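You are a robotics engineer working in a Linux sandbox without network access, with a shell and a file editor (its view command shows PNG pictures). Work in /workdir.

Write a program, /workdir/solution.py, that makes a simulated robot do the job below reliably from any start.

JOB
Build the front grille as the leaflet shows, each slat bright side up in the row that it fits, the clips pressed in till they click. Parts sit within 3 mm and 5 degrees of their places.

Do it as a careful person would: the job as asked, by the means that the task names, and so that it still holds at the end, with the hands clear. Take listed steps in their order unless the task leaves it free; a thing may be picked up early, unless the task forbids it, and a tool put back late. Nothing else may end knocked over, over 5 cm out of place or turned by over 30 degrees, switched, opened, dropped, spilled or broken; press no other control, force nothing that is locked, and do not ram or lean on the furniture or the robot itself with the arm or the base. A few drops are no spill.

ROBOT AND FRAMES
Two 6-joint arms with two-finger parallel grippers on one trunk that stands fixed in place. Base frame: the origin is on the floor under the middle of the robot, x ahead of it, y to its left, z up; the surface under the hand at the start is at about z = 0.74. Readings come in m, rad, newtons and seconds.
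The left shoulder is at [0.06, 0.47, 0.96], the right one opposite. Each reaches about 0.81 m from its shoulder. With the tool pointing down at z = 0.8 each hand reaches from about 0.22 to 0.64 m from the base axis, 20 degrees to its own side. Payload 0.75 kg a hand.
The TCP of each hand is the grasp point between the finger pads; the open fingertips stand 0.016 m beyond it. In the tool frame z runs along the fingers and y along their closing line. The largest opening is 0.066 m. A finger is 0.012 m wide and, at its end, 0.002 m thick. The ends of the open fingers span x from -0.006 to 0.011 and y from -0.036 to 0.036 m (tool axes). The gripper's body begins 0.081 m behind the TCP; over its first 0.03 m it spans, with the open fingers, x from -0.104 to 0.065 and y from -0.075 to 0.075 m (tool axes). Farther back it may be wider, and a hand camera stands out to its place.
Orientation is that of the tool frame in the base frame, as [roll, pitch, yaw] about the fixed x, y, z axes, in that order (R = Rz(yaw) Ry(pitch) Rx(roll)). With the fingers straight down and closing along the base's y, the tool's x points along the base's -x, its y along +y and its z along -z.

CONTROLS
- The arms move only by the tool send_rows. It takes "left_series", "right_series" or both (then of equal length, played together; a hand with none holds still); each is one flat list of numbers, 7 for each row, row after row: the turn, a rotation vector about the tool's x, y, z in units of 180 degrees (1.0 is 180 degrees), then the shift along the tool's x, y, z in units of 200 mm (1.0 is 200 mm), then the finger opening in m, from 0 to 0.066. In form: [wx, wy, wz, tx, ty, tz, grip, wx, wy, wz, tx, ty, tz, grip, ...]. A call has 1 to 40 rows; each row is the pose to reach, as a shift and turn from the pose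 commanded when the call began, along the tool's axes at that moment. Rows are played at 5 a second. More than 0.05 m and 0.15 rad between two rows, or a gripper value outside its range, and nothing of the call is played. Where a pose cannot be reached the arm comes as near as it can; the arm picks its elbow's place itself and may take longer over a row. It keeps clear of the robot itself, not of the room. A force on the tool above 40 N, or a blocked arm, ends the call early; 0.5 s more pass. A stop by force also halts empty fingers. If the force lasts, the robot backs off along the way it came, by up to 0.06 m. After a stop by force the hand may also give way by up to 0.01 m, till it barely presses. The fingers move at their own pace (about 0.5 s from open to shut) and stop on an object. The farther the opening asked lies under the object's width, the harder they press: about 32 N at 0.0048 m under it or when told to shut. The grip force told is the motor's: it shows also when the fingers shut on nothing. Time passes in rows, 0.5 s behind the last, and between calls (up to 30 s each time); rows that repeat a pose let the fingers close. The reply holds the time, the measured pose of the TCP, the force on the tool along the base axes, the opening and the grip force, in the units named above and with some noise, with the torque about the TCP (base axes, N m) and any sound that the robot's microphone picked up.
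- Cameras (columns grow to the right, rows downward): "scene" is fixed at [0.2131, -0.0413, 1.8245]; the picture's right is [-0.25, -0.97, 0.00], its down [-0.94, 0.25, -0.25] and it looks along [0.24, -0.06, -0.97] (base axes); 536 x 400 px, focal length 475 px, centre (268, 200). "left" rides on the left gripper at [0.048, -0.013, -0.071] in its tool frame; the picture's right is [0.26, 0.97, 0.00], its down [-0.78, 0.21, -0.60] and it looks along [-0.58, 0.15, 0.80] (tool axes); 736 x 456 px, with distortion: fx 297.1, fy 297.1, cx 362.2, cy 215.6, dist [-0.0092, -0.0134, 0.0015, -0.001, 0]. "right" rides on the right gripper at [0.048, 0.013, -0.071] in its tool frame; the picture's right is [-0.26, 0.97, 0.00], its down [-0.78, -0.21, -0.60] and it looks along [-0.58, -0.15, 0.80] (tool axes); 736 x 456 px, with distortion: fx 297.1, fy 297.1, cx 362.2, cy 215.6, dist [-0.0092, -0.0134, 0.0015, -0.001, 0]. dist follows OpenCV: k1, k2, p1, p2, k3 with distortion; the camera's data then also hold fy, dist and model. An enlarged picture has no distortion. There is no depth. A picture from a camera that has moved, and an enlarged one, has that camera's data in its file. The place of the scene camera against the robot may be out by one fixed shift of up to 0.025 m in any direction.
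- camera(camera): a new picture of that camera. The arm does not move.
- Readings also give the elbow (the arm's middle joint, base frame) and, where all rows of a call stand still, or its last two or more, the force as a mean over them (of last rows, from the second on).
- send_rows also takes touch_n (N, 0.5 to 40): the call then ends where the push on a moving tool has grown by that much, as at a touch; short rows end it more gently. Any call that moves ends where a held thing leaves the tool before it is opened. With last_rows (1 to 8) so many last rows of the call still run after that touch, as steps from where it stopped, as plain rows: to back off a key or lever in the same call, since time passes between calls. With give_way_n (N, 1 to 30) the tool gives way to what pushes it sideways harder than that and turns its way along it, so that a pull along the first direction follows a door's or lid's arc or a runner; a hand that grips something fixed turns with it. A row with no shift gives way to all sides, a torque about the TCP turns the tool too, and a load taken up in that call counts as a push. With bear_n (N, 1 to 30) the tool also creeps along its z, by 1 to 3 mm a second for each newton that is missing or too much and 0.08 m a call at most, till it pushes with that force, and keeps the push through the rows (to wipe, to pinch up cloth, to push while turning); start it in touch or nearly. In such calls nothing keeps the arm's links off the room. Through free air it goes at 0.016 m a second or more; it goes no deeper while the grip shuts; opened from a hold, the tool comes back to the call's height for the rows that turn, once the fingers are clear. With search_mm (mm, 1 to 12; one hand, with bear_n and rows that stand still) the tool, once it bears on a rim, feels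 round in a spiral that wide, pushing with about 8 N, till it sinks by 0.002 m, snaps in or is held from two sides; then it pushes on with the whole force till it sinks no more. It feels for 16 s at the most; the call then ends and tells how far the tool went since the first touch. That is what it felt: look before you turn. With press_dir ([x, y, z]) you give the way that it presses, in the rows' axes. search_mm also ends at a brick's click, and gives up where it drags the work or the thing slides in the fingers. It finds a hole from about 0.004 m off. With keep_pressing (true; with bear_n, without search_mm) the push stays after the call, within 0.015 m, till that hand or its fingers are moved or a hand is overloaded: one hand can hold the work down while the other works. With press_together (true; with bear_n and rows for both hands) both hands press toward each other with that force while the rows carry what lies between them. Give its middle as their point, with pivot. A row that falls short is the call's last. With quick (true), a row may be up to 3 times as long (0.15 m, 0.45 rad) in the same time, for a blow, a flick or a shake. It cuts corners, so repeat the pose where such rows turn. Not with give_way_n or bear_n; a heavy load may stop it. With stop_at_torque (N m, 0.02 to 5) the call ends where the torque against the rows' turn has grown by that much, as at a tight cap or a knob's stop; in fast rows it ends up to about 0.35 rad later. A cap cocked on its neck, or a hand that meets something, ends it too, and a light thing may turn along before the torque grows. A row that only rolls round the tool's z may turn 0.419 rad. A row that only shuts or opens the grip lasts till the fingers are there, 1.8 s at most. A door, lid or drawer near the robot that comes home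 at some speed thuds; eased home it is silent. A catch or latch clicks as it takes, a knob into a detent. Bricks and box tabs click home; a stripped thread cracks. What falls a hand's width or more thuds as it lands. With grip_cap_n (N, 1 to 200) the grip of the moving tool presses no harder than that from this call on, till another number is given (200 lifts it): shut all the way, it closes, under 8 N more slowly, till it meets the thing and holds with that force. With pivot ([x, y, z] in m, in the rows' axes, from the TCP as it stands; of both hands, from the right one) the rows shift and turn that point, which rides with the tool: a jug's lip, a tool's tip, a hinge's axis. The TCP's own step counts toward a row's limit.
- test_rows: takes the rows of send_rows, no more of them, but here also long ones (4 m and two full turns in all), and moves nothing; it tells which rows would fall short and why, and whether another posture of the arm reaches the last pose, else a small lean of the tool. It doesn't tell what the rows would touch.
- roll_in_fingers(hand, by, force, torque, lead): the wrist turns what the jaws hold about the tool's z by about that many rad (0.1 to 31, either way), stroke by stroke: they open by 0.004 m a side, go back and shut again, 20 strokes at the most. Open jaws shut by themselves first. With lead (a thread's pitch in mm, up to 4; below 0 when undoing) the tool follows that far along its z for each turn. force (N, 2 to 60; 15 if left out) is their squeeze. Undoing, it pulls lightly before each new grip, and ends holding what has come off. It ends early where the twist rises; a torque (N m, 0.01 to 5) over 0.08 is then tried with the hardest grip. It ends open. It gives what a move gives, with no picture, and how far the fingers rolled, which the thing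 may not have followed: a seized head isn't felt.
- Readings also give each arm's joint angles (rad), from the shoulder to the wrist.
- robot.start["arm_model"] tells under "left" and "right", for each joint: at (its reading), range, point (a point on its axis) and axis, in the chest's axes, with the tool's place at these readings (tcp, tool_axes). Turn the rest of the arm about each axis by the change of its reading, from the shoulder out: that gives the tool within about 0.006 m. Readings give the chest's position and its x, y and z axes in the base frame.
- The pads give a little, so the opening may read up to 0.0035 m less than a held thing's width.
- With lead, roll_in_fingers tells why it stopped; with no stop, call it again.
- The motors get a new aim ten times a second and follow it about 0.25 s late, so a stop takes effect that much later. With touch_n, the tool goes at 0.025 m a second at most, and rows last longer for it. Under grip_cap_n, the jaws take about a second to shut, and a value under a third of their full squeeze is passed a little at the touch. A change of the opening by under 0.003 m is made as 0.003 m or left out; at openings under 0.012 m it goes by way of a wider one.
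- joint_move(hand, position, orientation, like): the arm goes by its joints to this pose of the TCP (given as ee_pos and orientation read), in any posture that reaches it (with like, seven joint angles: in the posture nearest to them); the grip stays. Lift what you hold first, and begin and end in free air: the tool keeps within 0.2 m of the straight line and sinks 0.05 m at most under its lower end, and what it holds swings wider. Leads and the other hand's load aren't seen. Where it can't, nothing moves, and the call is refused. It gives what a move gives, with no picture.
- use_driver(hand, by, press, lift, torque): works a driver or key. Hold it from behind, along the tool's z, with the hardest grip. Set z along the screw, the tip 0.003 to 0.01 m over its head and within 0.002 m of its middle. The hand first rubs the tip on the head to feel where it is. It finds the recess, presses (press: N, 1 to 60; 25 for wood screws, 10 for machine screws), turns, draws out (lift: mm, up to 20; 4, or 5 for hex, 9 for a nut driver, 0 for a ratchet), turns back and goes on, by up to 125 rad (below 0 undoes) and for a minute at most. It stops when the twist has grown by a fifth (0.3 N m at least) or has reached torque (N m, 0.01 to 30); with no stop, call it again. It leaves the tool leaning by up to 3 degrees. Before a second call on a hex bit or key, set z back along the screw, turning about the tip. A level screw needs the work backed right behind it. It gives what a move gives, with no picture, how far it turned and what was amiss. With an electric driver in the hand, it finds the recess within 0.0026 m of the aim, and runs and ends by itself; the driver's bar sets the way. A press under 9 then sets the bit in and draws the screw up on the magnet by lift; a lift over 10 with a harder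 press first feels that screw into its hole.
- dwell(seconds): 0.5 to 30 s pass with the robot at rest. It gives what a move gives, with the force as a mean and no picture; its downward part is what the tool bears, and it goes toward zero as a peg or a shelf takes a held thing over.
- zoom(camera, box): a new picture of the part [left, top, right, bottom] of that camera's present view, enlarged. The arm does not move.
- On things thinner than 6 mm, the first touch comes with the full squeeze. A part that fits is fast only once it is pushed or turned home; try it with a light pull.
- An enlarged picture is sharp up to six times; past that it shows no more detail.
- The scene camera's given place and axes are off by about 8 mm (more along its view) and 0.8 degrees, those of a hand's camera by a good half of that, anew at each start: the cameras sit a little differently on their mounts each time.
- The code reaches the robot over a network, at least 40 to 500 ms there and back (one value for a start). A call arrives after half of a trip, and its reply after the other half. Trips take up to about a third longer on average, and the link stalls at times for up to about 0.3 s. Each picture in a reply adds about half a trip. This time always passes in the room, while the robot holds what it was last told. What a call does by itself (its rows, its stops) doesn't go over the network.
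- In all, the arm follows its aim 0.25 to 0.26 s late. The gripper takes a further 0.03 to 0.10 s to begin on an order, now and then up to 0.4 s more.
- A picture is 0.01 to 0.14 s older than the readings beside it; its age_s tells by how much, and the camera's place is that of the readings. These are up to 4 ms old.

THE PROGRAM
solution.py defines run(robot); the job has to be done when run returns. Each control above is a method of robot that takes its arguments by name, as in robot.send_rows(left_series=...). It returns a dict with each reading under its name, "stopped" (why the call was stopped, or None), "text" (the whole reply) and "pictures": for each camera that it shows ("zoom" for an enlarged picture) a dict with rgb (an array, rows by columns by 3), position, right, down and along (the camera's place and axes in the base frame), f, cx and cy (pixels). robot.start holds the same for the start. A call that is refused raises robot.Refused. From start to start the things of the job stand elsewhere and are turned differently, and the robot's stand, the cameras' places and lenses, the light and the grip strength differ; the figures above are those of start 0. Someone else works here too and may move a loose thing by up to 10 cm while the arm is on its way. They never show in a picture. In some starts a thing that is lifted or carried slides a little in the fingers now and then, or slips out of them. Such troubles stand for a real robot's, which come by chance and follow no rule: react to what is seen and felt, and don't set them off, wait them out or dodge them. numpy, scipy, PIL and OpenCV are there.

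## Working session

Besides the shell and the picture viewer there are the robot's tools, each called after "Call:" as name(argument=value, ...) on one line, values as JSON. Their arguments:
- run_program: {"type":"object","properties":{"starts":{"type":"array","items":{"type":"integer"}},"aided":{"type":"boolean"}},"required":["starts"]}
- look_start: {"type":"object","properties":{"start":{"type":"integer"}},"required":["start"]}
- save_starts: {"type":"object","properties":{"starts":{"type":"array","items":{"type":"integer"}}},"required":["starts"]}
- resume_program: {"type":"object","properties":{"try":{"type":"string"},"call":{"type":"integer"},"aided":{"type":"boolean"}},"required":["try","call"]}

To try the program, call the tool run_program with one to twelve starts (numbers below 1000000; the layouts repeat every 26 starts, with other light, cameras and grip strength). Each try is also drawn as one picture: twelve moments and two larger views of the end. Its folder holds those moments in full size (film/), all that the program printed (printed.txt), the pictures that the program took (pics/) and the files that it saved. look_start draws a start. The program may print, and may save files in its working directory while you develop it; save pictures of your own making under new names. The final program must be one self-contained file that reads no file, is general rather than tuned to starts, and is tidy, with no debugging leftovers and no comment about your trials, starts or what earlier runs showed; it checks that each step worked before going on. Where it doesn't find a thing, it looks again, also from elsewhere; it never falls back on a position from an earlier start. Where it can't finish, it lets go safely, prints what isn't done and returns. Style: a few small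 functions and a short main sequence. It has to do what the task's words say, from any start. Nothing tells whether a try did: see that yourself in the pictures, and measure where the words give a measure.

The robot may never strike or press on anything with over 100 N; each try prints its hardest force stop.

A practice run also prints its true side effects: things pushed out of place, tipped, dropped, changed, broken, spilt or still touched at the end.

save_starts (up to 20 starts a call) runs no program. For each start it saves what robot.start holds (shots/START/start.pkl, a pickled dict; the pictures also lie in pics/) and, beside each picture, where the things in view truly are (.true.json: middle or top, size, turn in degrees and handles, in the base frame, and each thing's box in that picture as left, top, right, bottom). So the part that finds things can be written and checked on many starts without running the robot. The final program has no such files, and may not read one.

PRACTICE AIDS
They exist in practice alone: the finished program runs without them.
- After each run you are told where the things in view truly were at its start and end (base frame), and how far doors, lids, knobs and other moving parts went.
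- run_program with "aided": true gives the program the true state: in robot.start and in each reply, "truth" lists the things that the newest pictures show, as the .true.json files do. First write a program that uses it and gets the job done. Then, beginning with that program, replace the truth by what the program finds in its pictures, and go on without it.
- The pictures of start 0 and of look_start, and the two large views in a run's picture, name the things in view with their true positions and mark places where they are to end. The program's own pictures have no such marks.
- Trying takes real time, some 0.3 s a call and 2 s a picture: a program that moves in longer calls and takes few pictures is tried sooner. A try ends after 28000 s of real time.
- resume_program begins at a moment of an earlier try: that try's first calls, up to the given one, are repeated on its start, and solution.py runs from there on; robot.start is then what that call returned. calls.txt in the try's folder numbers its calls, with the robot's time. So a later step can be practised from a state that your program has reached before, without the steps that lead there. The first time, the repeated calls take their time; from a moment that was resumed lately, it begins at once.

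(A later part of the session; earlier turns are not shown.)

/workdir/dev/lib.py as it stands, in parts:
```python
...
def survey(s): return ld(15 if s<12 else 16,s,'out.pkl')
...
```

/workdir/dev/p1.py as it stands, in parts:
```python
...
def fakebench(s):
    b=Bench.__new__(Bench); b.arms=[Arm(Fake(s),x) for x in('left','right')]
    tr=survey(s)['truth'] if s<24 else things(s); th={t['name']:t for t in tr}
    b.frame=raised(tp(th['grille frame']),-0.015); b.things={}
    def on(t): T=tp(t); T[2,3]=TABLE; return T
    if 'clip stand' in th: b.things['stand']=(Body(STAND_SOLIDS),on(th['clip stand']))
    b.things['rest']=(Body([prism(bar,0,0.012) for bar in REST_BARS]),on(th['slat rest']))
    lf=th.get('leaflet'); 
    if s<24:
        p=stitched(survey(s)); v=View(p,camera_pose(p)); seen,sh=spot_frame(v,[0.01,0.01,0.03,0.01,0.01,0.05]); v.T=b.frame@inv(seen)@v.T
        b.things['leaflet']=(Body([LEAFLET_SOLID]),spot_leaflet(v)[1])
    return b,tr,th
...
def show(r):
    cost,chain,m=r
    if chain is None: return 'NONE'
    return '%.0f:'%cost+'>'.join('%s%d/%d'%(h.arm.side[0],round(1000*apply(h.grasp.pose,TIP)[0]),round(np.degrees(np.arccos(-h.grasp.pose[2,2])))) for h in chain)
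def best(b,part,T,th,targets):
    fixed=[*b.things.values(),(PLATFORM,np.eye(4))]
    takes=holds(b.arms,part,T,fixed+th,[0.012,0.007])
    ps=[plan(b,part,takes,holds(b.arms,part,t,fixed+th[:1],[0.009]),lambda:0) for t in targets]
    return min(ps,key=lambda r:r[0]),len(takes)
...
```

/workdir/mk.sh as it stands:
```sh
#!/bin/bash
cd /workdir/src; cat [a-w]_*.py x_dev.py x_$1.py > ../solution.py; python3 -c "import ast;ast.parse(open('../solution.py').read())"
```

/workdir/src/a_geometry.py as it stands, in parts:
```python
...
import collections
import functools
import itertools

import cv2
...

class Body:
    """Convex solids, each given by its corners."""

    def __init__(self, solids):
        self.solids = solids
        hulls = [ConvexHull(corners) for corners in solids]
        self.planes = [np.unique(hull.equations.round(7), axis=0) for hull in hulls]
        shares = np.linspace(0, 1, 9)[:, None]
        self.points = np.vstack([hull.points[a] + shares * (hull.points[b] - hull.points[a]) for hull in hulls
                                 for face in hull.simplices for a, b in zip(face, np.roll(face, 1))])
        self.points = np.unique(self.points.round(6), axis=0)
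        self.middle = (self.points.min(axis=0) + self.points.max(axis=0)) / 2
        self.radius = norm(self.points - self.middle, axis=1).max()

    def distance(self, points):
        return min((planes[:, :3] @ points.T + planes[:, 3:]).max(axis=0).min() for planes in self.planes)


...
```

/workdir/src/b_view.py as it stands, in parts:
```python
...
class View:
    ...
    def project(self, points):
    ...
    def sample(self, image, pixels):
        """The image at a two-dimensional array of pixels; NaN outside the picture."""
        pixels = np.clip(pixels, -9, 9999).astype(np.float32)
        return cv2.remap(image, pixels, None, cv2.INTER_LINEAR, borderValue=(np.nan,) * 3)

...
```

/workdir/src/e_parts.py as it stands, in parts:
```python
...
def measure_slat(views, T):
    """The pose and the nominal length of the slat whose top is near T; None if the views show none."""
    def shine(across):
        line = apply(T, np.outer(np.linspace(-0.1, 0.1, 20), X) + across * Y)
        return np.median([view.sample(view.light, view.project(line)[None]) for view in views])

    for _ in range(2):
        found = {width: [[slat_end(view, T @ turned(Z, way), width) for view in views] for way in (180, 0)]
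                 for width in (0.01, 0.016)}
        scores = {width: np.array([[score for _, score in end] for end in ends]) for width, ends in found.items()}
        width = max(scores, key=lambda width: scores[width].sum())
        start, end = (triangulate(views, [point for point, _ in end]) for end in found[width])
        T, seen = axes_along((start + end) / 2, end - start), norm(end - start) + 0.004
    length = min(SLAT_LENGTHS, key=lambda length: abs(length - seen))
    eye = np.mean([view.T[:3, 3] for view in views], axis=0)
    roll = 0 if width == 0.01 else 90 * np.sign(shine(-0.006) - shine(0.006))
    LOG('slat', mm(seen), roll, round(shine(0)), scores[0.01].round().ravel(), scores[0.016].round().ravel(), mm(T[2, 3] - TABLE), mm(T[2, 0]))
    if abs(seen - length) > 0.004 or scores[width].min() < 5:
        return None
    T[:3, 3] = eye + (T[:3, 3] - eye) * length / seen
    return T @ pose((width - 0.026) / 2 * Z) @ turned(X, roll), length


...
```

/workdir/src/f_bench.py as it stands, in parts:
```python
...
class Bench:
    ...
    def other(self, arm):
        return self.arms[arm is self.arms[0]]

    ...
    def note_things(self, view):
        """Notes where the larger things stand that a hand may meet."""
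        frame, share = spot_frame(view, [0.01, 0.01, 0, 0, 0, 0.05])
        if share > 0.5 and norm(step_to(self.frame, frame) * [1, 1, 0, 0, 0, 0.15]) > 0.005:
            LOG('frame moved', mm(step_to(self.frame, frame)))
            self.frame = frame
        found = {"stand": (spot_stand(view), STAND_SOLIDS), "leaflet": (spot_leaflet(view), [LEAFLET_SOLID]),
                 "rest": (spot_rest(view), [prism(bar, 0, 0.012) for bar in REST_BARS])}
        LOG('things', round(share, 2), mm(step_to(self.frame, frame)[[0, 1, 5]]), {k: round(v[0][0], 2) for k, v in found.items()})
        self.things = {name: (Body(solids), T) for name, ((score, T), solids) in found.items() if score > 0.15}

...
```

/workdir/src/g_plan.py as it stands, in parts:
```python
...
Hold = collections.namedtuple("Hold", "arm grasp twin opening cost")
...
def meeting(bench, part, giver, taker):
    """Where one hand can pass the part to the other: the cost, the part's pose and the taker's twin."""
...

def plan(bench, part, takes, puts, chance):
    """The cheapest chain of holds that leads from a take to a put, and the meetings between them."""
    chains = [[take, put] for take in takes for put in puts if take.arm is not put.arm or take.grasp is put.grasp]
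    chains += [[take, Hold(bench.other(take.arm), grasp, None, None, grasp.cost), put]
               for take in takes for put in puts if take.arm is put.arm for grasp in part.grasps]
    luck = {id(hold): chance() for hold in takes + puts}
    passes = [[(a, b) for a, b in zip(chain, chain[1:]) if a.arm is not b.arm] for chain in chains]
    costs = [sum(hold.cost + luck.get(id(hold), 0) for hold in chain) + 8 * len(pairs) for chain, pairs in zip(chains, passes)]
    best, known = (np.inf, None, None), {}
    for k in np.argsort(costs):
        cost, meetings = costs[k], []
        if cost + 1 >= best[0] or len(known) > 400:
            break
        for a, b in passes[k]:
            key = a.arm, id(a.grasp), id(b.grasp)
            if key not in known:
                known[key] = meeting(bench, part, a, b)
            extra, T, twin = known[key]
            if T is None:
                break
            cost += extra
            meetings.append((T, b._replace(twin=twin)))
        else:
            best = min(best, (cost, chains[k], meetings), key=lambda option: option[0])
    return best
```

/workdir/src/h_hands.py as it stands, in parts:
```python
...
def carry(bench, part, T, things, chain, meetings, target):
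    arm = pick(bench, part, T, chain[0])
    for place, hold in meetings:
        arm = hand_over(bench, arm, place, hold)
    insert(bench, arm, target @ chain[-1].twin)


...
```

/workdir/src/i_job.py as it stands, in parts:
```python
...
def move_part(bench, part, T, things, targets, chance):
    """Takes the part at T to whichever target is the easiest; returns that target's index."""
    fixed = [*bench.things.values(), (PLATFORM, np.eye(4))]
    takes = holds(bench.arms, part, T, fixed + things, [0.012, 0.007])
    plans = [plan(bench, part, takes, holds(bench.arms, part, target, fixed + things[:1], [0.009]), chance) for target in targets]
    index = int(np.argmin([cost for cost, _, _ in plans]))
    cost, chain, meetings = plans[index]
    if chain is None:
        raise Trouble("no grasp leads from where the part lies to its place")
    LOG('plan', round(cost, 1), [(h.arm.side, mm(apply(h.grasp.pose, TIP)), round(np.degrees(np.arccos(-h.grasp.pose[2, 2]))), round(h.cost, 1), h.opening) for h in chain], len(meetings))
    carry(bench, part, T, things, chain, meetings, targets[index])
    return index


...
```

```bash
cd /workdir/dev && sed -i "s/tr=survey(s)\['truth'\] if s<24 else things(s); th={t\['name'\]:t for t in tr}/tr=max([things(s)]+([survey(s)['truth'] or []] if s<24 else []),key=lambda l:sum(t['name']=='push clip' for t in l)); th={t['name']:t for t in things(s)+((survey(s)['truth'] or []) if s<24 else [])}/" p1.py && python3 -c "
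from lib import *
print(len(survey(3)['truth']),[t['name'] for t in survey(3)['truth']])"; (timeout 550 python3 p1.py su $(seq 0 2 25) > ../tmp/a.txt 2>&1 &  timeout 550 python3 p1.py su $(seq 1 2 25) > ../tmp/b.txt 2>&1; wait); sort -n ../tmp/a.txt ../tmp/b.txt
```

```text
8 ['grille frame', 'shortest grille slat', 'short grille slat', 'medium grille slat', 'long grille slat', 'longest grille slat', 'grille surround', 'push clip']
0 2s 7:l-33/24>l-33/24 | 8:l-33/24>l-33/24 | 9:l-32/33>l-32/33 | 10:l32/33>l32/33 | NONE | S 0:r0/0>r0/0
1 3s NONE | NONE | 9:l-32/33>l-32/33 | 8:l33/24>l33/24 | 7:l-2/24>l-2/24 | S 0:r0/0>r0/0
2 3s 10:l32/33>l32/33 | 11:l-33/24>l-33/24 | 7:l3/33>l3/33 | 6:l-2/24>l-2/24 | 5:l2/24>l2/24 | S 0:r0/0>r0/0
3 1s NONE | NONE | 10:l32/33>l32/33 | 8:l33/24>l33/24 | 6:l2/24>l2/24 | S 1:r0/0>r0/0
4 3s NONE | 9:l32/33>l32/33 | 8:l-33/24>l-33/24 | 12:l-69/12>l-69/12 | 6:l2/24>l2/24 | S 0:r0/0>r0/0
5 2s NONE | NONE | 9:l33/24>l33/24 | 7:l-3/33>l-3/33 | 6:l-2/24>l-2/24 | S 0:r0/0>r0/0
6 2s 10:l32/33>l32/33 | 8:l33/24>l33/24 | 7:l-3/33>l-3/33 | 6:l-2/24>l-2/24 | 5:l2/24>l2/24 | S 0:r0/0>r0/0
7 2s NONE | NONE | 10:l32/33>l32/33 | 8:l33/24>l33/24 | 7:l-33/24>l-33/24 | S 0:r0/0>r0/0
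8 2s 8:l33/24>l33/24 | 7:l-3/33>l-3/33 | 8:l34/12>l34/12 | 5:l-34/12>l-34/12 | 5:l-34/12>l-34/12 | S 1:r1/12>r1/12
9 3s 2:l1/12>l1/12 | 1:l0/0>l0/0 | 1:l0/0>l0/0 | 0:l0/0>l0/0 | 0:l0/0>l0/0 | S 0:r0/0>r0/0
10 2s 1:l0/0>l0/0 | 0:l0/0>l0/0 | 0:l0/0>l0/0 | 0:l0/0>l0/0 | 0:l0/0>l0/0 | S 1:r0/0>r0/0
11 2s NONE | NONE | NONE | NONE | 9:l33/24>l33/24 | S 1:r0/0>r0/0
12 3s 7:l-3/33>l-3/33 | 6:l2/24>l2/24 | 5:l2/24>l2/24 | 3:l1/12>l1/12 | 3:l1/12>l1/12 | S 0:r0/0>r0/0
13 2s 1:l0/0>l0/0 | 1:l0/0>l0/0 | 1:l0/0>l0/0 | 2:l1/12>l1/12 | 4:l-1/12>l-1/12 | S 1:r1/12>r1/12
14 2s 6:l-34/12>l-34/12 | 5:l2/24>l2/24 | 3:l1/12>l1/12 | 2:l1/12>l1/12 | 2:l1/12>l1/12 | S 0:r0/0>r0/0
15 2s 2:l1/12>l1/12 | 1:l0/0>l0/0 | 1:l0/0>l0/0 | 0:l0/0>l0/0 | 0:l0/0>l0/0 | S 1:r-1/12>r-1/12
16 2s NONE | NONE | NONE | NONE | NONE | S 0:r0/0>r0/0
17 2s 18:l-3/33>r32/33 | 18:l-3/33>r32/33 | 10:l-32/33>l-32/33 | 10:l0/90>r35/0 | 6:l-2/24>l-2/24 | S 0:r0/0>r0/0
18 3s 1:l0/0>l0/0 | 1:l0/0>l0/0 | 12:l35/90>r1/12 | 0:l0/0>l0/0 | 0:l0/0>l0/0 | S 1:r-1/12>r-1/12
19 3s 5:l-2/24>l-2/24 | 3:l1/12>l1/12 | 3:l1/12>l1/12 | 2:l1/12>l1/12 | 2:l0/0>l0/0 | S 0:r0/0>r0/0
20 2s 18:l-3/33>r32/33 | 8:l-33/24>l-33/24 | 7:l-33/24>l-33/24 | 6:l2/24>l2/24 | 5:l2/24>l2/24 | S 0:r0/0>r0/0
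21 2s 9:l32/33>l32/33 | 8:l-33/24>l-33/24 | 7:l-33/24>l-33/24 | 7:l-3/33>l-3/33 | 6:l2/24>l2/24 | S 0:r0/0>r0/0
22 2s 2:l1/12>l1/12 | 2:l1/12>l1/12 | 1:l0/0>l0/0 | 1:l0/0>l0/0 | 0:l0/0>l0/0 | S 1:r0/0>r0/0
23 2s 8:l-3/33>l-3/33 | 6:l2/24>l2/24 | 5:l2/24>l2/24 | 4:l1/12>l1/12 | 3:l1/12>l1/12 | S 1:r0/0>r0/0
24 2s 9:l33/24>l33/24 | 6:l-2/24>l-2/24 | 5:l2/24>l2/24 | 4:l1/12>l1/12 | 3:l1/12>l1/12 | S 0:r-1/12>r-1/12
25 2s 4:l-1/12>l-1/12 | 3:l1/12>l1/12 | 2:l1/12>l1/12 | 1:l0/0>l0/0 | 0:l0/0>l0/0 | S 0:r0/0>r0/0
```

```bash
cd /workdir && python3 - <<'E'
import re
s=open('src/g_plan.py').read()
i=s.index('def plan(')
s=s[:i]+'''def plan(bench, part, takes, puts):
    """The cheapest chain of holds that leads from a take to a put, and the meetings between them."""
    def offer(cost, chain, meetings):
        put = ends.get((chain[-1].arm, id(chain[-1].grasp)))
        heapq.heappush(queue, (cost + min(put.cost if put else np.inf, 8 + least), next(order), cost, chain, meetings))

    ends, least = {(put.arm, id(put.grasp)): put for put in puts}, min((put.cost for put in puts), default=np.inf)
    queue, order, reached = [], itertools.count(), set()
    for take in takes:
        offer(take.cost, [take], [])
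    while queue and queue[0][0] < 70:
        total, _, cost, chain, meetings = heapq.heappop(queue)
        key = chain[-1].arm, id(chain[-1].grasp)
        if key in reached:
            continue
        if len(meetings) < len(chain) - 1:
            extra, T, twin = meeting(bench, part, *chain[-2:])
            if T is not None:
                offer(cost + extra, chain[:-1] + [chain[-1]._replace(twin=twin)], meetings + [T])
        elif key in ends and cost + ends[key].cost <= total:
            return total, chain + [ends[key]], meetings
        else:
            reached.add(key)
            for grasp in part.grasps:
                offer(cost + 8 + grasp.cost, chain + [Hold(bench.other(key[0]), grasp, None, None, 0)], meetings)
    return np.inf, None, None
'''
open('src/g_plan.py','w').write(s)
s=open('src/a_geometry.py').read().replace('import functools\n','import functools\nimport heapq\n').replace('\n\n\n\n\nclass Body','\n\n\nclass Body')
open('src/a_geometry.py','w').write(s)
s=open('src/h_hands.py').read().replace('for place, hold in meetings:','for place, hold in zip(meetings, chain[1:]):')
open('src/h_hands.py','w').write(s)
s=open('src/i_job.py').read().replace(', [0.009]), chance) for',', [0.009])) for').replace("    plans = [plan","    takes = [take._replace(cost=take.cost + chance()) for take in takes]\n    plans = [plan")
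open('src/i_job.py','w').write(s)
s=open('src/e_parts.py').read().replace('return np.median([view.sample(view.light, view.project(line)[None]) for view in views])','return np.nanmedian([view.sample(view.light, view.project(line)[None]) for view in views])').replace('round(shine(0))','np.round(shine(0))')
open('src/e_parts.py','w').write(s)
E
sed -i 's/,\[0.009\]),lambda:0)/,[0.009]))/; s/for h in chain)$/for h in chain[:-1])/' dev/p1.py; cd dev;  (timeout 550 python3 p1.py s 0 4 16 18 20 > ../tmp/a.txt 2>&1 &  timeout 550 python3 p1.py s 1 3 5 7 11 17 > ../tmp/b.txt 2>&1; wait); sort -n ../tmp/a.txt ../tmp/b.txt;  (timeout 500 python3 p1.py c $(seq 0 2 25) > ../tmp/a.txt 2>&1 &  timeout 500 python3 p1.py c $(seq 1 2 25) > ../tmp/b.txt 2>&1; wait); sort -n ../tmp/a.txt ../tmp/b.txt
```

```text
0 1s 7:l-33/24 | 8:l-33/24 | 9:l-32/33 | 10:l32/33 | 18:l32/33>r-3/33
1 2s 18:l32/33>r-3/33 | 18:l32/33>r-3/33 | 9:l-32/33 | 8:l33/24 | 7:l-2/24
3 2s 18:l32/33>r3/33 | 18:l32/33>r3/33 | 10:l32/33 | 8:l33/24 | 6:l2/24
4 1s 18:l32/33>r-3/33 | 9:l32/33 | 8:l-33/24 | 12:l-69/12 | 6:l2/24
5 2s 18:l32/33>r-3/33 | 18:l32/33>r-3/33 | 9:l33/24 | 7:l-3/33 | 6:l-2/24
7 2s 18:l32/33>r-3/33 | 18:l32/33>r-3/33 | 10:l32/33 | 8:l33/24 | 7:l-33/24
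11 4s 20:l33/24>r32/33 | 19:l-33/24>r32/33 | 18:l-32/33>r-3/33 | 19:l-3/33>r32/33 | 9:l33/24
16 4s 18:l32/33>r-3/33 | 18:l32/33>r-3/33 | 18:l32/33>r-3/33 | 18:l32/33>r-3/33 | 18:l32/33>r-3/33
17 2s 18:l32/33>r3/33 | 19:l-3/33>r32/33 | 10:l-32/33 | 10:l35/90>r0/0 | 6:l-2/24
18 0s 1:l0/0 | 1:l0/0 | 12:l35/90>r1/12 | 0:l0/0 | 0:l0/0
20 1s 19:l-3/33>r32/33 | 8:l-33/24 | 7:l-33/24 | 6:l2/24 | 5:l2/24
0 18s L 22:l-4/77>r0/0 | U 1:r1/12 | L 33:r4/77>l4/113>r0/0 | L 6:r-3/42
1 12s U 4:l2/33 | L 47:r4/103>l0/0 | U 1:r1/24 | L 5:r-2/33
2 7s L 5:l-2/33 | U 3:r2/33 | U 2:r1/24 | U 1:r1/12
3 11s L 43:l-3/42
4 9s L NONE | L 37:r4/77>l4/113>r0/0 | U 1:r1/12 | L 9:r-5/90>l0/0
5 4s U 8:r3/42 | U 3:r2/33 | U 2:r1/24 | L 10:r-4/77>l0/0
6 18s L NONE | L 11:r-4/103>l0/0 | L 10:r-5/90>l0/0
7 23s L 6:l-3/42 | U 3:r2/33 | U 3:r1/24 | U 2:r1/24
8 44s L 5:l-2/33 | L 44:r-5/90>l0/0 | L 11:r-3/42 | L 4:r-2/33
9 24s L 13:l-3/60>r-1/12 | U 3:r2/33 | U 1:r1/24 | U 0:r1/12
10 38s L 12:l-4/103>r0/0 | L 30:l4/113>r0/0 | U 8:r3/42 | U 3:r2/33
11 27s L 13:l-2/33 | U 0:r1/12 | L 16:r-5/90>l1/12
12 12s L 8:l-3/42 | L NONE | U 2:r1/24 | U 2:r1/24
13 16s L 4:l-2/33 | U 2:l1/24 | L 27:l3/53>r4/113>l0/0 | L 5:r-2/33
14 25s L 12:l-4/103>r0/0 | L 27:r4/113>l0/0 | L 30:r4/77>l4/113>r0/0 | U 2:r1/24
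15 18s L 12:l-4/77>r0/0 | U 2:l1/24 | U 3:l2/33 | L 16:r-4/77>l0/0
16 11s L NONE | L 29:r4/103>l1/12 | U 0:r1/12 | U 0:r1/12
17 42s L 27:l-3/53>r4/113>l0/0 | U 3:r2/33 | U 1:r1/24 | L 11:r-5/90>l0/0
18 20s L 33:l-3/60>r-1/12 | U 3:l2/33 | L NONE | U 3:r2/33
19 1s L 22:l4/103>r0/0 | U 3:l2/33 | U 6:r-2/33 | U 4:r2/33
20 8s L 13:l4/113>r0/0 | L 28:r-2/33 | L 17:r-4/65>l4/113>r0/0 | U 0:r1/12
21 9s L 19:r4/113>l0/0 | L 6:r-3/42 | U 0:r1/12 | L 9:r-3/42
22 8s L 15:l-3/42
23 21s L 5:l-2/33 | L 22:r-4/65>l4/113>r0/0 | L 26:r4/113>l0/0 | L 10:r-5/90>l0/0
24 30s U 1:l1/12 | L 6:l-3/42 | L 6:r-3/42 | L 12:r-4/103>l0/0
25 32s L 24:l3/60>r-1/24 | L NONE | U 2:r1/24 | L 4:r2/33
```

```bash
cd /workdir && sed -i 's/{k: round(v\[0\]\[0\], 2) for k, v in found.items()}/np.round([v[0][0] for v in found.values()], 2)/' src/f_bench.py && sed -i "s/\[(h.arm.side, mm(apply(h.grasp.pose, TIP)), round(np.degrees(np.arccos(-h.grasp.pose\[2, 2\]))), round(h.cost, 1), h.opening) for h in chain\], len(meetings))/*['%s %s %d c%.1f %s;' % (h.arm.side[0], mm(apply(h.grasp.pose, TIP)), np.degrees(np.arccos(-h.grasp.pose[2, 2])), h.cost, h.opening) for h in chain])/" src/i_job.py && ./mk.sh full
```

```text
(no output)
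```

Call:
run_program(starts=[0,2,9], aided=true)

```text
start 0: the program ran to its end; ended at 2742 s after 1387 calls; force stops 0; side effects: none; picture: runs/020_start0/film.png
truly, at the start (base frame, m): grille frame middle [0.389, -0.15, 0.755], turned 94.0 degrees; shortest grille slat middle [0.495, 0.14, 0.76], turned 6.0 degrees; short grille slat middle [0.482, 0.259, 0.76], turned 6.0 degrees; medium grille slat middle [0.5, 0.1, 0.76], turned 6.0 degrees; long grille slat middle [0.491, 0.18, 0.76], turned 6.0 degrees; longest grille slat middle [0.486, 0.22, 0.76], turned 6.0 degrees; grille surround middle [0.455, -0.505, 0.747], turned -176.0 degrees; push clip middle [0.567, 0.02, 0.747], turned -119.0 degrees; push clip middle [0.57, -0.123, 0.766], turned -90.0 degrees; push clip middle [0.57, -0.195, 0.752], turned 171.0 degrees; push clip middle [0.646, -0.171, 0.747], turned -7.0 degrees; slat rest middle [0.491, 0.18, 0.746], turned 6.0 degrees; clip stand middle [0.57, -0.15, 0.757], turned -90.0 degrees
truly, at the end (base frame, m): grille frame middle [0.391, -0.151, 0.755], turned 93.0 degrees; shortest grille slat middle [0.446, -0.147, 0.756], turned -87.0 degrees; short grille slat middle [0.418, -0.15, 0.756], turned 93.0 degrees; medium grille slat middle [0.392, -0.15, 0.756], turned -87.0 degrees; long grille slat middle [0.365, -0.153, 0.756], turned -87.0 degrees; longest grille slat middle [0.338, -0.155, 0.756], turned -87.0 degrees; grille surround middle [0.391, -0.151, 0.772], turned 93.0 degrees; push clip middle [0.569, 0.019, 0.747], turned -74.0 degrees; push clip middle [0.297, -0.005, 0.771], turned -40.0 degrees; push clip middle [0.469, -0.032, 0.771], turned 14.0 degrees; push clip middle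 [0.316, -0.307, 0.771], turned 20.0 degrees
clip 4: no clip is to be seen
clip 4: no clip is to be seen
clip 4: no clip is to be seen
clip 4: no clip is to be seen
NOT DONE clip 4 is not in place

start 2: the program ran to its end; ended at 1960 s after 1088 calls; force stops 0; side effects: none; picture: runs/020_start2/film.png
truly, at the start (base frame, m): grille frame middle [0.398, -0.108, 0.755], turned -90.0 degrees; shortest grille slat middle [0.514, 0.183, 0.76], turned -1.0 degrees; short grille slat middle [0.464, 0.359, 0.748], turned -174.0 degrees; medium grille slat middle [0.484, 0.13, 0.76], turned -1.0 degrees; long grille slat middle [0.486, 0.21, 0.76], turned -1.0 degrees; longest grille slat middle [0.487, 0.25, 0.76], turned -1.0 degrees; grille surround middle [0.439, -0.549, 0.747], turned 125.0 degrees; push clip middle [0.575, 0.108, 0.747], turned -71.0 degrees; push clip middle [0.548, 0.0, 0.766], turned -89.0 degrees; push clip middle [0.549, -0.055, 0.766], turned -89.0 degrees; push clip middle [0.549, -0.11, 0.766], turned -89.0 degrees; slat rest middle [0.486, 0.21, 0.746], turned -1.0 degrees; clip stand middle [0.548, -0.027, 0.757], turned -89.0 degrees
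truly, at the end (base frame, m): grille frame middle [0.398, -0.107, 0.755], turned -90.0 degrees; shortest grille slat middle [0.344, -0.107, 0.756], turned -90.0 degrees; short grille slat middle [0.371, -0.107, 0.756], turned -90.0 degrees; medium grille slat middle [0.398, -0.107, 0.756], turned -90.0 degrees; long grille slat middle [0.425, -0.107, 0.756], turned -90.0 degrees; longest grille slat middle [0.452, -0.108, 0.756], turned -90.0 degrees; grille surround middle [0.398, -0.107, 0.772], turned -90.0 degrees; push clip middle [0.482, -0.259, 0.771], turned -124.0 degrees
clip 4: the fingers did not get hold of the part
clip 4: the other hand did not get hold of the part
clip 4: no clip is to be seen
clip 4: no clip is to be seen
NOT DONE clip 4 is not in place

start 9: the program ran to its end; ended at 1991 s after 865 calls; force stops 1, the hardest at 44 N; side effects: none; picture: runs/020_start9/film.png
truly, at the start (base frame, m): grille frame middle [0.367, 0.008, 0.755], turned -91.0 degrees; shortest grille slat middle [0.456, 0.327, 0.76], turned 9.0 degrees; short grille slat middle [0.436, 0.465, 0.756], turned -178.0 degrees; medium grille slat middle [0.463, 0.288, 0.76], turned 9.0 degrees; long grille slat middle [0.449, 0.367, 0.76], turned 9.0 degrees; longest grille slat middle [0.443, 0.406, 0.76], turned 9.0 degrees; grille surround middle [0.463, -0.355, 0.747], turned 175.0 degrees; push clip middle [0.541, 0.1, 0.747], turned -32.0 degrees; push clip middle [0.552, -0.015, 0.766], turned -96.0 degrees; push clip middle [0.546, -0.069, 0.766], turned -96.0 degrees; push clip middle [0.541, -0.124, 0.766], turned -96.0 degrees; slat rest middle [0.449, 0.367, 0.746], turned 9.0 degrees; clip stand middle [0.549, -0.042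, 0.757], turned -96.0 degrees
truly, at the end (base frame, m): grille frame middle [0.366, 0.008, 0.755], turned -91.0 degrees; shortest grille slat middle [0.312, 0.008, 0.756], turned -91.0 degrees; short grille slat middle [0.339, 0.009, 0.756], turned 89.0 degrees; medium grille slat middle [0.366, 0.007, 0.756], turned -91.0 degrees; long grille slat middle [0.393, 0.007, 0.756], turned -91.0 degrees; longest grille slat middle [0.42, 0.007, 0.756], turned 89.0 degrees; grille surround middle [0.366, 0.008, 0.772], turned -91.0 degrees; push clip middle [0.453, 0.158, 0.771], turned 135.0 degrees; push clip middle [0.294, -0.099, 0.777], turned -79.0 degrees; push clip middle [0.449, -0.145, 0.771], turned -68.0 degrees; push clip middle [0.258, 0.107, 0.759], turned -17.0 degrees
the surround: the right arm was stopped: stopped in row 6 (right hand): the held thing left the tool; the commanded pose is now the measured one
clip 1: the part does not go into its place
clip 3: the part does not go into its place
clip 3: the part does not go into its place
```

```bash
cd /workdir; cat > dev/lg.sh <<'E'
#!/bin/bash
# lg.sh run start [pattern of lines to drop] [from call] [to call]
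grep -v '^ \|^$' /workdir/runs/$(printf %03d $1)_start$2/log.txt | awk -v a=${4:-0} -v b=${5:-99999} '$1>=a && $1<=b' | grep -Ev " (${3:-zzz})" | tr -s ' ' | sed 's/\[ /[/g; s/ \]/]/g' | cut -c1-150
E
chmod +x dev/lg.sh; dev/lg.sh 20 0 'settle|make good|things|calibrated|fingers|slat [0-9]{3}|frame|travel' 0 1130
```

```text
67 ===== slat 1 0
79 plan 7.4 l [-33. 0. -4.6] 24 c2.0 0.022; l [-33. 0. -4.6] 24 c5.4 0.019;
89 closed left 9.0 10.0 [-1.3 0.4 -1.4 -1.2 -2.2 4.2]
98 lowered 5.0 [0.8 -0.9 7.5] [-5.4, 10.8, 2.9]
99 lowered -6.0 [2. -0.4 0.7] [0.9, -2.8, 10.0]
108 SEATED [-1. -0.2 -0.8 0. -3. 0.]
108 ===== slat 2 0
119 plan 8.2 l [-33. 0. -4.6] 24 c2.0 0.022; l [-33. 0. -4.6] 24 c6.2 0.019;
129 closed left 9.0 10.0 [-0.7 0.6 -0.9 -1.4 1.9 -2.8]
135 lowered 5.0 [1.3 -0.7 6.4] [-8.3, 14.3, 3.3]
136 lowered -6.0 [3.4 0.3 1.] [-0.4, 1.9, 2.8]
145 SEATED [-2.1 -0.4 -0.6 0. -6.1 0.]
145 ===== slat 3 0
156 plan 9.3 l [-32.3 0. -4.2] 33 c2.7 0.022; l [-32.3 0. -4.2] 33 c6.7 0.019;
165 closed left 9.0 10.0 [-0.7 -0.4 -0.9 2.1 1.6 6.6]
170 lowered 5.0 [1.6 0.2 9.2] [-6.6, 8.9, 3.7]
171 lowered -6.0 [1.9 0.2 0.] [-7.4, 10.9, 5.3]
180 SEATED [-0.6 -0.6 -0.5 -0. -3.2 -1.3]
180 ===== slat 4 0
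191 plan 17.5 l [32.3 0. -4.2] 32 c2.5 0.022; r [-2.7 0. -4.2] 32 c0.0 None; r [-2.7 0. -4.2] 32 c5.0 0.019;
201 closed left 9.0 10.0 [-0. -1.7 -0. 3.5 1.5 2.7]
212 giver moved [-1.8 0.5 -3.7 5.7 3.6 -1.3]
213 closed right 9.0 10.0 [-1.8 -2.4 2.7 3.6 9.1 5.1]
221 lowered 5.0 [-0. -2.2 8.3] [-5.9, -8.3, 4.5]
222 lowered -6.0 [0.9 -2.4 0.9] [-6.8, -7.4, 8.6]
230 SEATED [-0.4 0.8 -0.1 0. 0. -0.]
230 ===== slat 5 0
241 plan 17.7 l [32.3 0. -4.2] 32 c2.6 0.022; r [-2.7 0. -4.2] 32 c0.0 None; r [-2.7 0. -4.2] 32 c5.1 0.019;
246 closed left 8.8 10.0 [-0.7 0.6 -0.2 -4.8 -1.6 3.8]
256 giver moved [-1.3 1.1 -3.7 4.8 3.5 -1.1]
257 closed right 8.8 10.0 [-1.1 -2.3 3. -0.8 6.7 4.7]
265 lowered 5.0 [0.2 0.9 7.] [-3.6, -3.3, 3.5]
266 lowered -6.0 [0.1 1.5 1.2] [-9.4, -7.0, 12.9]
274 SEATED [1.1 0.1 -0.1 0. 3.5 -0.8]
274 ===== the surround 0
285 surround 0.81 0.97 [0.4 0.5 -0.8 -6.6 1.8 14.4]
285 plan 0.4 r [0. -85. 7.] 0 c0.0 0.032; r [0. -85. 7.] 0 c0.4 0.029;
293 closed right 19.5 20.0 [-0.7 0.1 -0.7 -1.9 -0.2 0.5]
300 lowered -6.0 [1.5 -0.8 -1.7] [0.2, 0.4, 5.5]
301 lowered -6.0 [1.5 -0.8 -1.8] [1.2, 2.3, 6.7]
309 SEATED 0.79 [-0.5 -0.2 -0.6 5.7 -2. 0.6]
309 ===== clip 1 0
323 clip 1.0 0.93 [588.2 -108.7 32.9] [-0. -0. 1.]
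323 plan 1.3 r [0.6 0. 2.1] 11 c1.1 0.029; r [0.6 0. 2.1] 11 c0.2 0.026;
333 closed right 17.2 17.0 [-1.7 0.8 -1.6 -3.5 -5.8 -3.2]
340 lowered 17.0 [0.8 -0.3 17.7] [-0.1, -0.8, 2.5]
341 lowered -6.0 [1.1 -1.7 -0.6] [1.1, 0.2, 9.8]
348 press 6.0 [0.3 1.2 0.2] [0.9, 0.4, 9.5] 0
349 press 10.0 [0.4 1.4 0.1] [-2.0, -3.4, 14.5] 0
350 press 14.0 [0.5 1.6 0.1] [-3.6, -6.2, 17.9] 0
351 press 18.0 [0.4 1. -0.7] [-4.6, -8.7, 23.6] 1
352 CLICK True
352 ===== clip 2 0
366 clip 0.99 0.68 [656.2 -158. 9.] [-0.98 0.05 0.21]
366 clip 0.82 0.55 [594.5 -181. 13.3] [0.96 0.09 0.26]
366 clip 0.63 0.22 [670.1 -155.2 -3.1] [1. -0.07 -0.06]
366 plan 7.4 r [-2.7 0. 2.] 41 c3.7 0.029; r [-2.7 0. 2.] 41 c3.8 0.026;
372 closed right 16.5 17.0 [0.7 -0.3 -1. 2.1 0.5 -4.5]
378 lowered 17.0 [1. 0. 17.5] [0.0, -0.5, 3.3]
379 lowered -6.0 [1. -1.1 2.6] [-3.8, -2.9, 19.3]
387 press 6.0 [0.1 -0.5 -0.6] [-3.3, -2.5, 21.0] 2
388 CLICK True
388 ===== clip 3 0
393 cannot look at [0.588 0.042 0.76]
411 clip 0.95 0.64 [594.6 -181. 13.7] [0.97 0.09 0.22]
411 plan 16.0 r [-4.5 0. -13.] 89 c6.5 0.018; l [1.6 0. 2.5] 33 c0.0 None; l [1.6 0. 2.5] 33 c1.3 0.026;
423 closed right 5.7 6.0 [-0. -0.6 -0.7 5.6 4.1 -5.4]
431 giver moved [-1.7 0.4 0.8 -0. 0. 0.]
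432 closed left 16.4 17.0 [-1.2 0.7 -1.4 -0.5 -0.9 0.7]
440 lowered 17.0 [1.5 1.5 22.] [0.8, -1.2, 5.3]
441 lowered -6.0 [12.1 2. 20.3] [-1.5, 2.8, 13.3]
445 lowered 17.0 [2.8 -0.3 18.1] [0.9, -1.3, 3.3]
446 lowered -6.0 [5.5 1.8 10.] [-7.2, 9.6, 14.9]
450 lowered 17.0 [2.1 2.4 18.8] [0.8, -1.5, 3.0]
451 lowered -6.0 [4.6 1.8 9.1] [-8.4, 10.9, 15.2]
454 lowered 17.0 [-0.3 3.2 19.9] [-0.8, 2.0, 4.9]
455 lowered -6.0 [1.5 1. 3.5] [-4.0, 3.0, 9.5]
464 press 6.0 [0.3 1. 1.2] [-4.4, -4.2, 9.3] 2
465 press 10.0 [0.5 1.3 1.1] [-3.5, -2.4, 13.3] 2
466 press 14.0 [0.7 1.6 0.7] [-5.1, -5.8, 17.6] 2
467 press 18.0 [0.5 1.6 -0.] [-8.1, -7.8, 21.6] 3
468 CLICK True
468 ===== clip 4 0
482 cannot look at [0.588 0.042 0.76]
505 cannot look at [0.588 0.04 0.76]
505 cannot look at [0.312 -0.358 0.76]
514 clip 0.99 0.21 [211.2 -18.4 6.5] [-0.94 0.13 0.31]
569 clip 0.83 0.15 [212. -80.4 7.8] [-0.84 0.52 0.14]
569 cannot look at [0.794 -0.16 0.76]
573 cannot look at [0.588 0.054 0.76]
586 cannot look at [0.59 0.034 0.76]
605 cannot look at [0.79 -0.234 0.76]
628 cannot look at [0.588 0.056 0.76]
637 cannot look at [0.756 0.012 0.76]
637 cannot look at [0.748 -0.012 0.76]
668 cannot look at [0.3 -0.508 0.76]
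694 TROUBLE no clip is to be seen
694 ===== clip 4 1
708 cannot look at [0.588 0.042 0.76]
731 cannot look at [0.312 -0.358 0.76]
731 cannot look at [0.586 0.04 0.76]
740 clip 0.99 0.11 [210.4 -16.1 -0.4] [-0.85 -0.5 0.16]
806 clip 0.82 0.15 [212. -80.3 7.1] [-0.85 0.51 0.14]
806 cannot look at [0.794 -0.16 0.76]
810 cannot look at [0.588 0.054 0.76]
823 cannot look at [0.59 0.034 0.76]
843 cannot look at [0.788 -0.232 0.76]
865 cannot look at [0.588 0.056 0.76]
874 cannot look at [0.756 0.012 0.76]
874 cannot look at [0.748 -0.012 0.76]
905 cannot look at [0.302 -0.508 0.76]
931 TROUBLE no clip is to be seen
931 ===== clip 4 2
945 cannot look at [0.588 0.042 0.76]
968 cannot look at [0.586 0.038 0.76]
968 cannot look at [0.312 -0.356 0.76]
977 clip 0.99 0.15 [211. -19.6 2.4] [-0.96 0.21 0.21]
1034 clip 0.83 0.18 [212.3 -79.2 5.4] [-0.87 0.45 0.19]
1043 cannot look at [0.794 -0.16 0.76]
1047 cannot look at [0.588 0.054 0.76]
1060 cannot look at [0.59 0.036 0.76]
1080 cannot look at [0.788 -0.232 0.76]
1102 cannot look at [0.588 0.06 0.76]
1111 cannot look at [0.756 0.012 0.76]
1120 cannot look at [0.748 -0.01 0.76]
```

View /workdir/runs/020_start9/film.png

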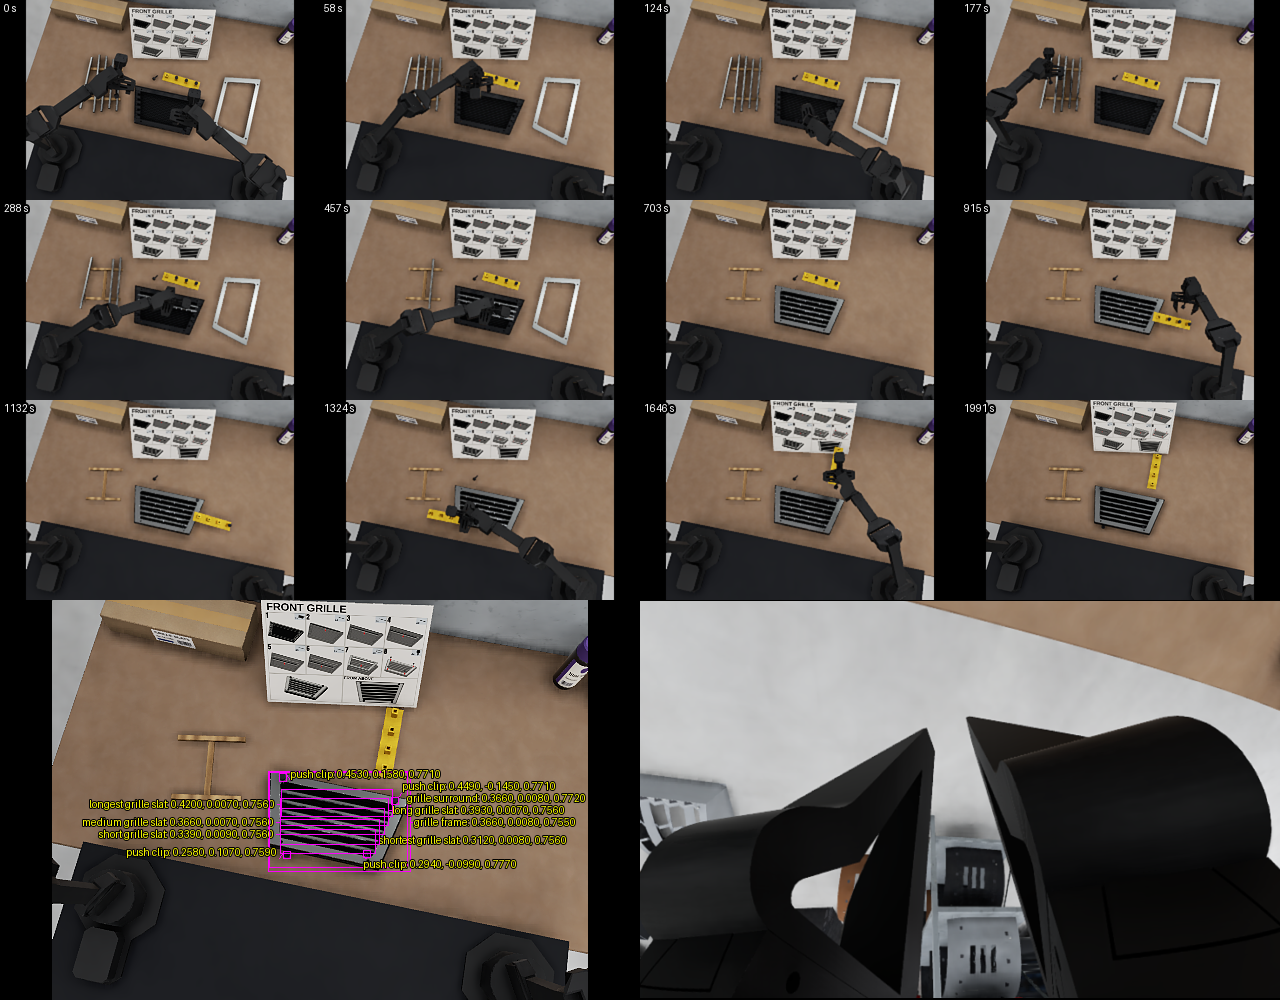

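```bash
cd /workdir && dev/lg.sh 20 9 'settle|things|calibrated|fingers|slat [0-9]{3}|frame|travel|lowered (17|5)|press (6|10|14)' 255 900 | awk '/lowered/{n++; if(n>3) next} !/lowered/{n=0} {print}'
```

```text
256 lowered -6.0 [-0.4 -0.1 -0.3] [-1.3, 4.2, 11.2]
264 SEATED [0.1 0. -0. -0. -3.4 -2.9]
264 ===== the surround 0
275 surround 0.82 0.96 [-0.9 0. -0.6 -3.1 -0.7 19.9]
275 plan 0.0 r [0. -85. 7.] 0 c0.0 0.032; r [0. -85. 7.] 0 c0.0 0.029;
281 make good [0.8 0.4 0.2] [0.8 0.4 0.2]
282 closed right 19.4 20.0 [-0.5 0.3 -0.4 1.3 1.3 -0.7]
284 STOP send_rows stopped in row 6 (right hand): the held thing left the tool; the commanded pose is now the measured one
284 TROUBLE the right arm was stopped: stopped in row 6 (right hand): the held thing left the tool; the commanded pose is now the measured one
285 ===== the surround 1
297 surround 0.7 0.91 [-4.4 1.4 14.9 153. 39.4 -19.3]
297 plan 1.8 r [-0.5 -85. 7.1] 11 c1.6 0.032; r [-0.5 -85. 7.1] 11 c0.2 0.029;
305 make good [-0.9 -0. -0.6] [-0.9 -0. -0.6]
306 closed right 19.4 20.0 [0.6 -0. 0.2 0.4 0.2 -3.4]
313 lowered -6.0 [-1.3 -1.4 2.2] [-3.3, -6.9, 13.1]
314 lowered -6.0 [-1.3 -1.3 2.2] [-2.7, -7.5, 14.2]
322 SEATED 0.81 [-0.2 0.2 -0.8 4.1 0.9 -3.2]
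322 ===== clip 1 0
336 clip 1.0 0.77 [560.8 -31.5 32.3] [0. 0. 1.]
336 clip 0.69 0.36 [564.8 -29.1 34.3] [-0.68 -0.42 0.59]
336 plan 3.7 r [1.6 0. 2.5] 33 c2.4 0.029; r [1.6 0. 2.5] 33 c1.4 0.026;
343 make good [0.2 -0.8 0.] [0.2 -0.8 0.]
344 closed right 16.6 17.0 [0.6 -0.6 -0.5 0.7 2.8 0.9]
405 TROUBLE the part does not go into its place
408 STOP send_rows stopped in row 10 (right hand): the force on the tool passed its limit at 44 N (the readings are from after the stop); the commande
410 ===== clip 1 1
425 clip 0.99 0.81 [365.3 -345. 36.5] [-0. -0. 1.]
425 clip 0.98 0.86 [365.1 -290.5 47.9] [0. -0.16 0.99]
425 plan 0.1 r [0. 0. 2.] 0 c0.1 0.029; r [0. 0. 2.] 0 c0.0 0.026;
433 make good [-0.6 -0.2 -0.1] [-0.6 -0.2 -0.1]
434 closed right 16.3 17.0 [0.6 0.9 1.3 -0.3 3.9 -1.3]
442 lowered -6.0 [13.5 0.7 20.5] [-3.6, -1.8, 21.9]
449 lowered -6.0 [3.4 0.6 4.7] [-2.8, 0.3, 15.6]
453 lowered -6.0 [1. 1.5 -4.3] [1.7, 1.8, 5.7]
465 press 18.0 [0.9 0.1 -0.3] [-8.4, -8.1, 23.6] 1
466 CLICK True
466 ===== clip 2 0
480 clip 0.72 0.89 [363.7 -238. 58.6] [-0. -0.17 0.99]
480 plan 0.0 r [0. 0. 2.] 0 c0.0 0.029; r [0. 0. 2.] 0 c0.0 0.026;
485 make good [-0.5 -0.6 -0.5] [-0.5 -0.6 -0.5]
486 closed right 16.5 17.0 [0.6 0.9 0.6 -2.3 0.6 -1.6]
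492 lowered -6.0 [16.9 -1.5 18.2] [-2.2, -2.3, 24.7]
496 lowered -6.0 [9.4 1.4 -0.1] [0.5, 2.7, 7.1]
506 press 18.0 [12.5 -2.6 -12.2] [4.9, -1.0, 8.8] 1
507 CLICK False
507 ===== clip 3 0
521 clip 1.0 0.87 [359.4 -345.6 37.] [0. -0.21 0.98]
521 plan 2.0 r [1.2 0. 2.3] 24 c1.3 0.029; r [1.2 0. 2.3] 24 c0.7 0.026;
532 make good [1.6 1. 1.4] [1.5 1. 1.4]
533 closed right 16.6 17.0 [-1.2 -1.3 -1. 6.1 -2.7 -4.7]
607 TROUBLE the part does not go into its place
612 ===== clip 3 1
626 clip 1.0 0.91 [562. -38.3 33.] [0.1 0.12 0.99]
626 clip 0.66 0.39 [564.5 -33.2 34.8] [-0.35 -0.8 0.49]
626 plan 2.7 r [1.6 0. 2.5] 33 c1.4 0.029; r [1.6 0. 2.5] 33 c1.4 0.026;
630 make good [-0.1 0.6 -0.2] [-0.1 0.6 -0.2]
631 closed right 16.5 17.0 [-0.4 0.4 0.3 -0.5 -2.5 -1.6]
704 TROUBLE the part does not go into its place
709 ===== clip 3 2
723 clip 1.0 0.92 [566.1 -123.9 35.5] [-0.15 -0. 0.99]
723 plan 1.6 r [1.2 0. 2.3] 24 c0.9 0.029; r [1.2 0. 2.3] 24 c0.7 0.026;
729 make good [0. -0. -0.7] [0. -0. -0.7]
730 closed right 16.6 17.0 [0.2 -0. 0.4 -0.3 -2.9 4.5]
737 lowered -6.0 [12.5 -2.9 23.5] [0.2, 0.3, 16.8]
746 lowered -6.0 [9.7 1.1 14.4] [-3.6, -6.7, 16.6]
752 lowered -6.0 [14.6 2.6 16.9] [-0.1, 0.7, 11.6]
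794 CLICK False
794 ===== clip 4 0
808 clip 0.99 0.66 [542. 85. 7.9] [-0.86 0.47 0.18]
808 clip 0.67 0.23 [552.5 75.7 8.] [0.61 -0.79 0.08]
808 plan 17.3 l [-3.6 0. 3.3] 65 c1.3 0.029; r [4.1 0. -11.2] 113 c0.0 None; l [0. 0. 2.] 0 c0.0 None; l [0. 0. 2.] 0 c0.0 0.026;
817 make good [1.3 -0. 2.] [0.3 -1.1 2.1]
818 closed left 16.3 17.0 [-0.1 -0.2 -1.7 2.4 4.1 -2.9]
830 make good [0.2 0.2 -0.1] [0.2 0.2 -0.1]
830 giver moved [-1.6 0.3 2.2 -1.6 -2.7 -0.6]
831 closed right 5.8 6.0 [-1.9 -1. -1.6 0.3 0.7 -12.8]
843 make good [-0.6 0.3 0.8] [-0.6 0.3 0.8]
843 giver moved [-0. -1.4 -3.5 -5.1 7.2 -3.9]
844 closed left 16.2 17.0 [-2.3 -0.4 2. -7.6 -6.1 -3.2]
853 lowered -6.0 [2.5 -0.3 0.5] [-0.1, 0.7, 10.4]
864 CLICK True
```

```bash
cd /workdir && dev/lg.sh 20 2 'settle|things|calibrated|fingers|slat [0-9]{3}|frame|travel|lowered (17|5)|press (6|10|14)|make good|plan.*-4\.' 0 520 | awk '/lowered/{n++; if(n>3) next} !/lowered/{n=0} {print}'
```

```text
66 ===== slat 1 0
89 closed left 8.7 10.0 [-0.4 0.1 -0.4 1.4 1.9 3.6]
101 lowered -6.0 [-0.5 -1. 1.3] [-11.8, 14.3, 8.3]
110 SEATED [0.8 0.5 -0.8 -0. -2.8 -0.6]
110 ===== slat 2 0
132 closed left 8.7 10.0 [-0.4 0.5 -0.7 -0.2 3. -8.1]
141 lowered -6.0 [0.4 -1.3 -1.] [-14.0, 17.3, 6.8]
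150 SEATED [0.4 -0.2 -0.6 0. 0.1 -3.8]
150 ===== slat 3 0
168 closed left 8.7 10.0 [0.4 0. 0.4 0.6 0.3 -3.]
174 lowered -6.0 [4.1 2.5 8.5] [-6.2, 7.2, 10.7]
179 lowered -6.0 [6.5 2.1 8.4] [-7.5, 10.5, 10.7]
188 lowered -6.0 [-0.3 -2.1 -0.1] [-11.1, 15.0, 7.9]
197 SEATED [0.1 0.2 -0.5 -0. -3.1 -4.]
197 ===== slat 4 0
217 closed left 8.7 10.0 [1.2 0.4 0.3 -0.3 0.5 -0.2]
223 lowered -6.0 [-2.1 -2.1 7.5] [-4.7, 9.4, 13.2]
232 lowered -6.0 [0.1 -0.6 8.3] [-11.6, 19.3, 14.1]
237 lowered -6.0 [-6.5 -1. 9.2] [-6.1, 8.4, 8.9]
251 SEATED [0.9 0.6 -0.1 0. -3.2 1.4]
251 ===== slat 5 0
269 closed left 8.7 10.0 [-0.8 -0. -0.3 -0.3 -2.7 -0.3]
281 lowered -6.0 [3.6 -0.1 8.8] [-10.9, 20.7, 14.9]
286 lowered -6.0 [2.3 -0.8 1.2] [-7.3, 11.6, 8.3]
295 SEATED [0.8 0.8 0.1 -0. -0.1 -0.]
295 ===== the surround 0
306 surround 0.83 0.96 [-3.1 -0. -0.7 -3.1 1.9 19.]
306 plan 0.1 r [0. -85. 7.] 0 c0.1 0.032; r [0. -85. 7.] 0 c0.0 0.029;
314 closed right 19.4 20.0 [-0.4 0.2 -0.6 2.1 4. -1.2]
319 lowered -6.0 [0.3 0.5 2.8] [-3.4, -6.5, 18.1]
320 lowered -6.0 [0.3 0.5 2.8] [-4.1, -6.9, 18.6]
328 SEATED 0.76 [-0.1 -0.1 -1. 6.4 1.7 -0.5]
328 ===== clip 1 0
342 clip 1.0 0.95 [561. -114.1 32.4] [-0. -0. 1.]
342 clip 0.8 0.94 [560.9 -58.9 32.2] [0. -0.03 1.]
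342 plan 1.3 r [0.6 0. 2.1] 11 c1.1 0.029; r [0.6 0. 2.1] 11 c0.2 0.026;
348 closed right 16.3 17.0 [1. 1.2 0.3 -6.7 1.2 1.1]
355 lowered -6.0 [0.7 -0.5 -1.5] [-0.5, -1.4, 9.2]
364 CLICK True
364 ===== clip 2 0
378 clip 1.0 0.91 [560.9 -4.8 32.6] [-0. 0. 1.]
378 plan 3.9 l [1.6 0. 2.5] 33 c2.6 0.029; l [1.6 0. 2.5] 33 c1.3 0.026;
388 closed left 16.7 17.0 [0.4 0.9 -0.3 -1.8 6. 2.1]
399 lowered -6.0 [1.7 -0.2 -0.] [-3.6, 2.7, 9.1]
413 press 18.0 [-0.5 0.4 0.7] [-9.6, 10.0, 21.5] 1
414 CLICK True
414 ===== clip 3 0
428 clip 1.0 0.93 [553.6 -59.8 33.] [-0. -0. 1.]
428 clip 0.73 0.18 [517. -98.8 5.1] [-0.09 0.99 -0.06]
428 clip 0.7 0.17 [519.1 -82. 5.6] [-0.1 0.99 0.05]
428 clip 0.64 0.16 [521. -65. 2.4] [-0.1 1. -0.01]
428 plan 1.7 r [1.2 0. 2.3] 24 c1.0 0.029; r [1.2 0. 2.3] 24 c0.7 0.026;
440 closed right 17.9 17.0 [-1.1 0.4 -0.8 1.6 -0.9 0.9]
448 lowered -6.0 [0.6 -0.6 -1.1] [-3.4, -2.4, 11.7]
463 CLICK True
463 ===== clip 4 0
497 clip 0.96 0.6 [595.7 105.9 8.2] [0.92 0.34 0.19]
497 clip 0.64 0.24 [581.7 104.8 6.4] [-0.97 0.08 -0.22]
497 plan 28.8 l [3.7 0. 6.6] 113 c20.5 0.029; r [0. 0. 2.] 0 c0.0 None; r [0. 0. 2.] 0 c0.0 0.026;
507 ===== clip 4 1
```

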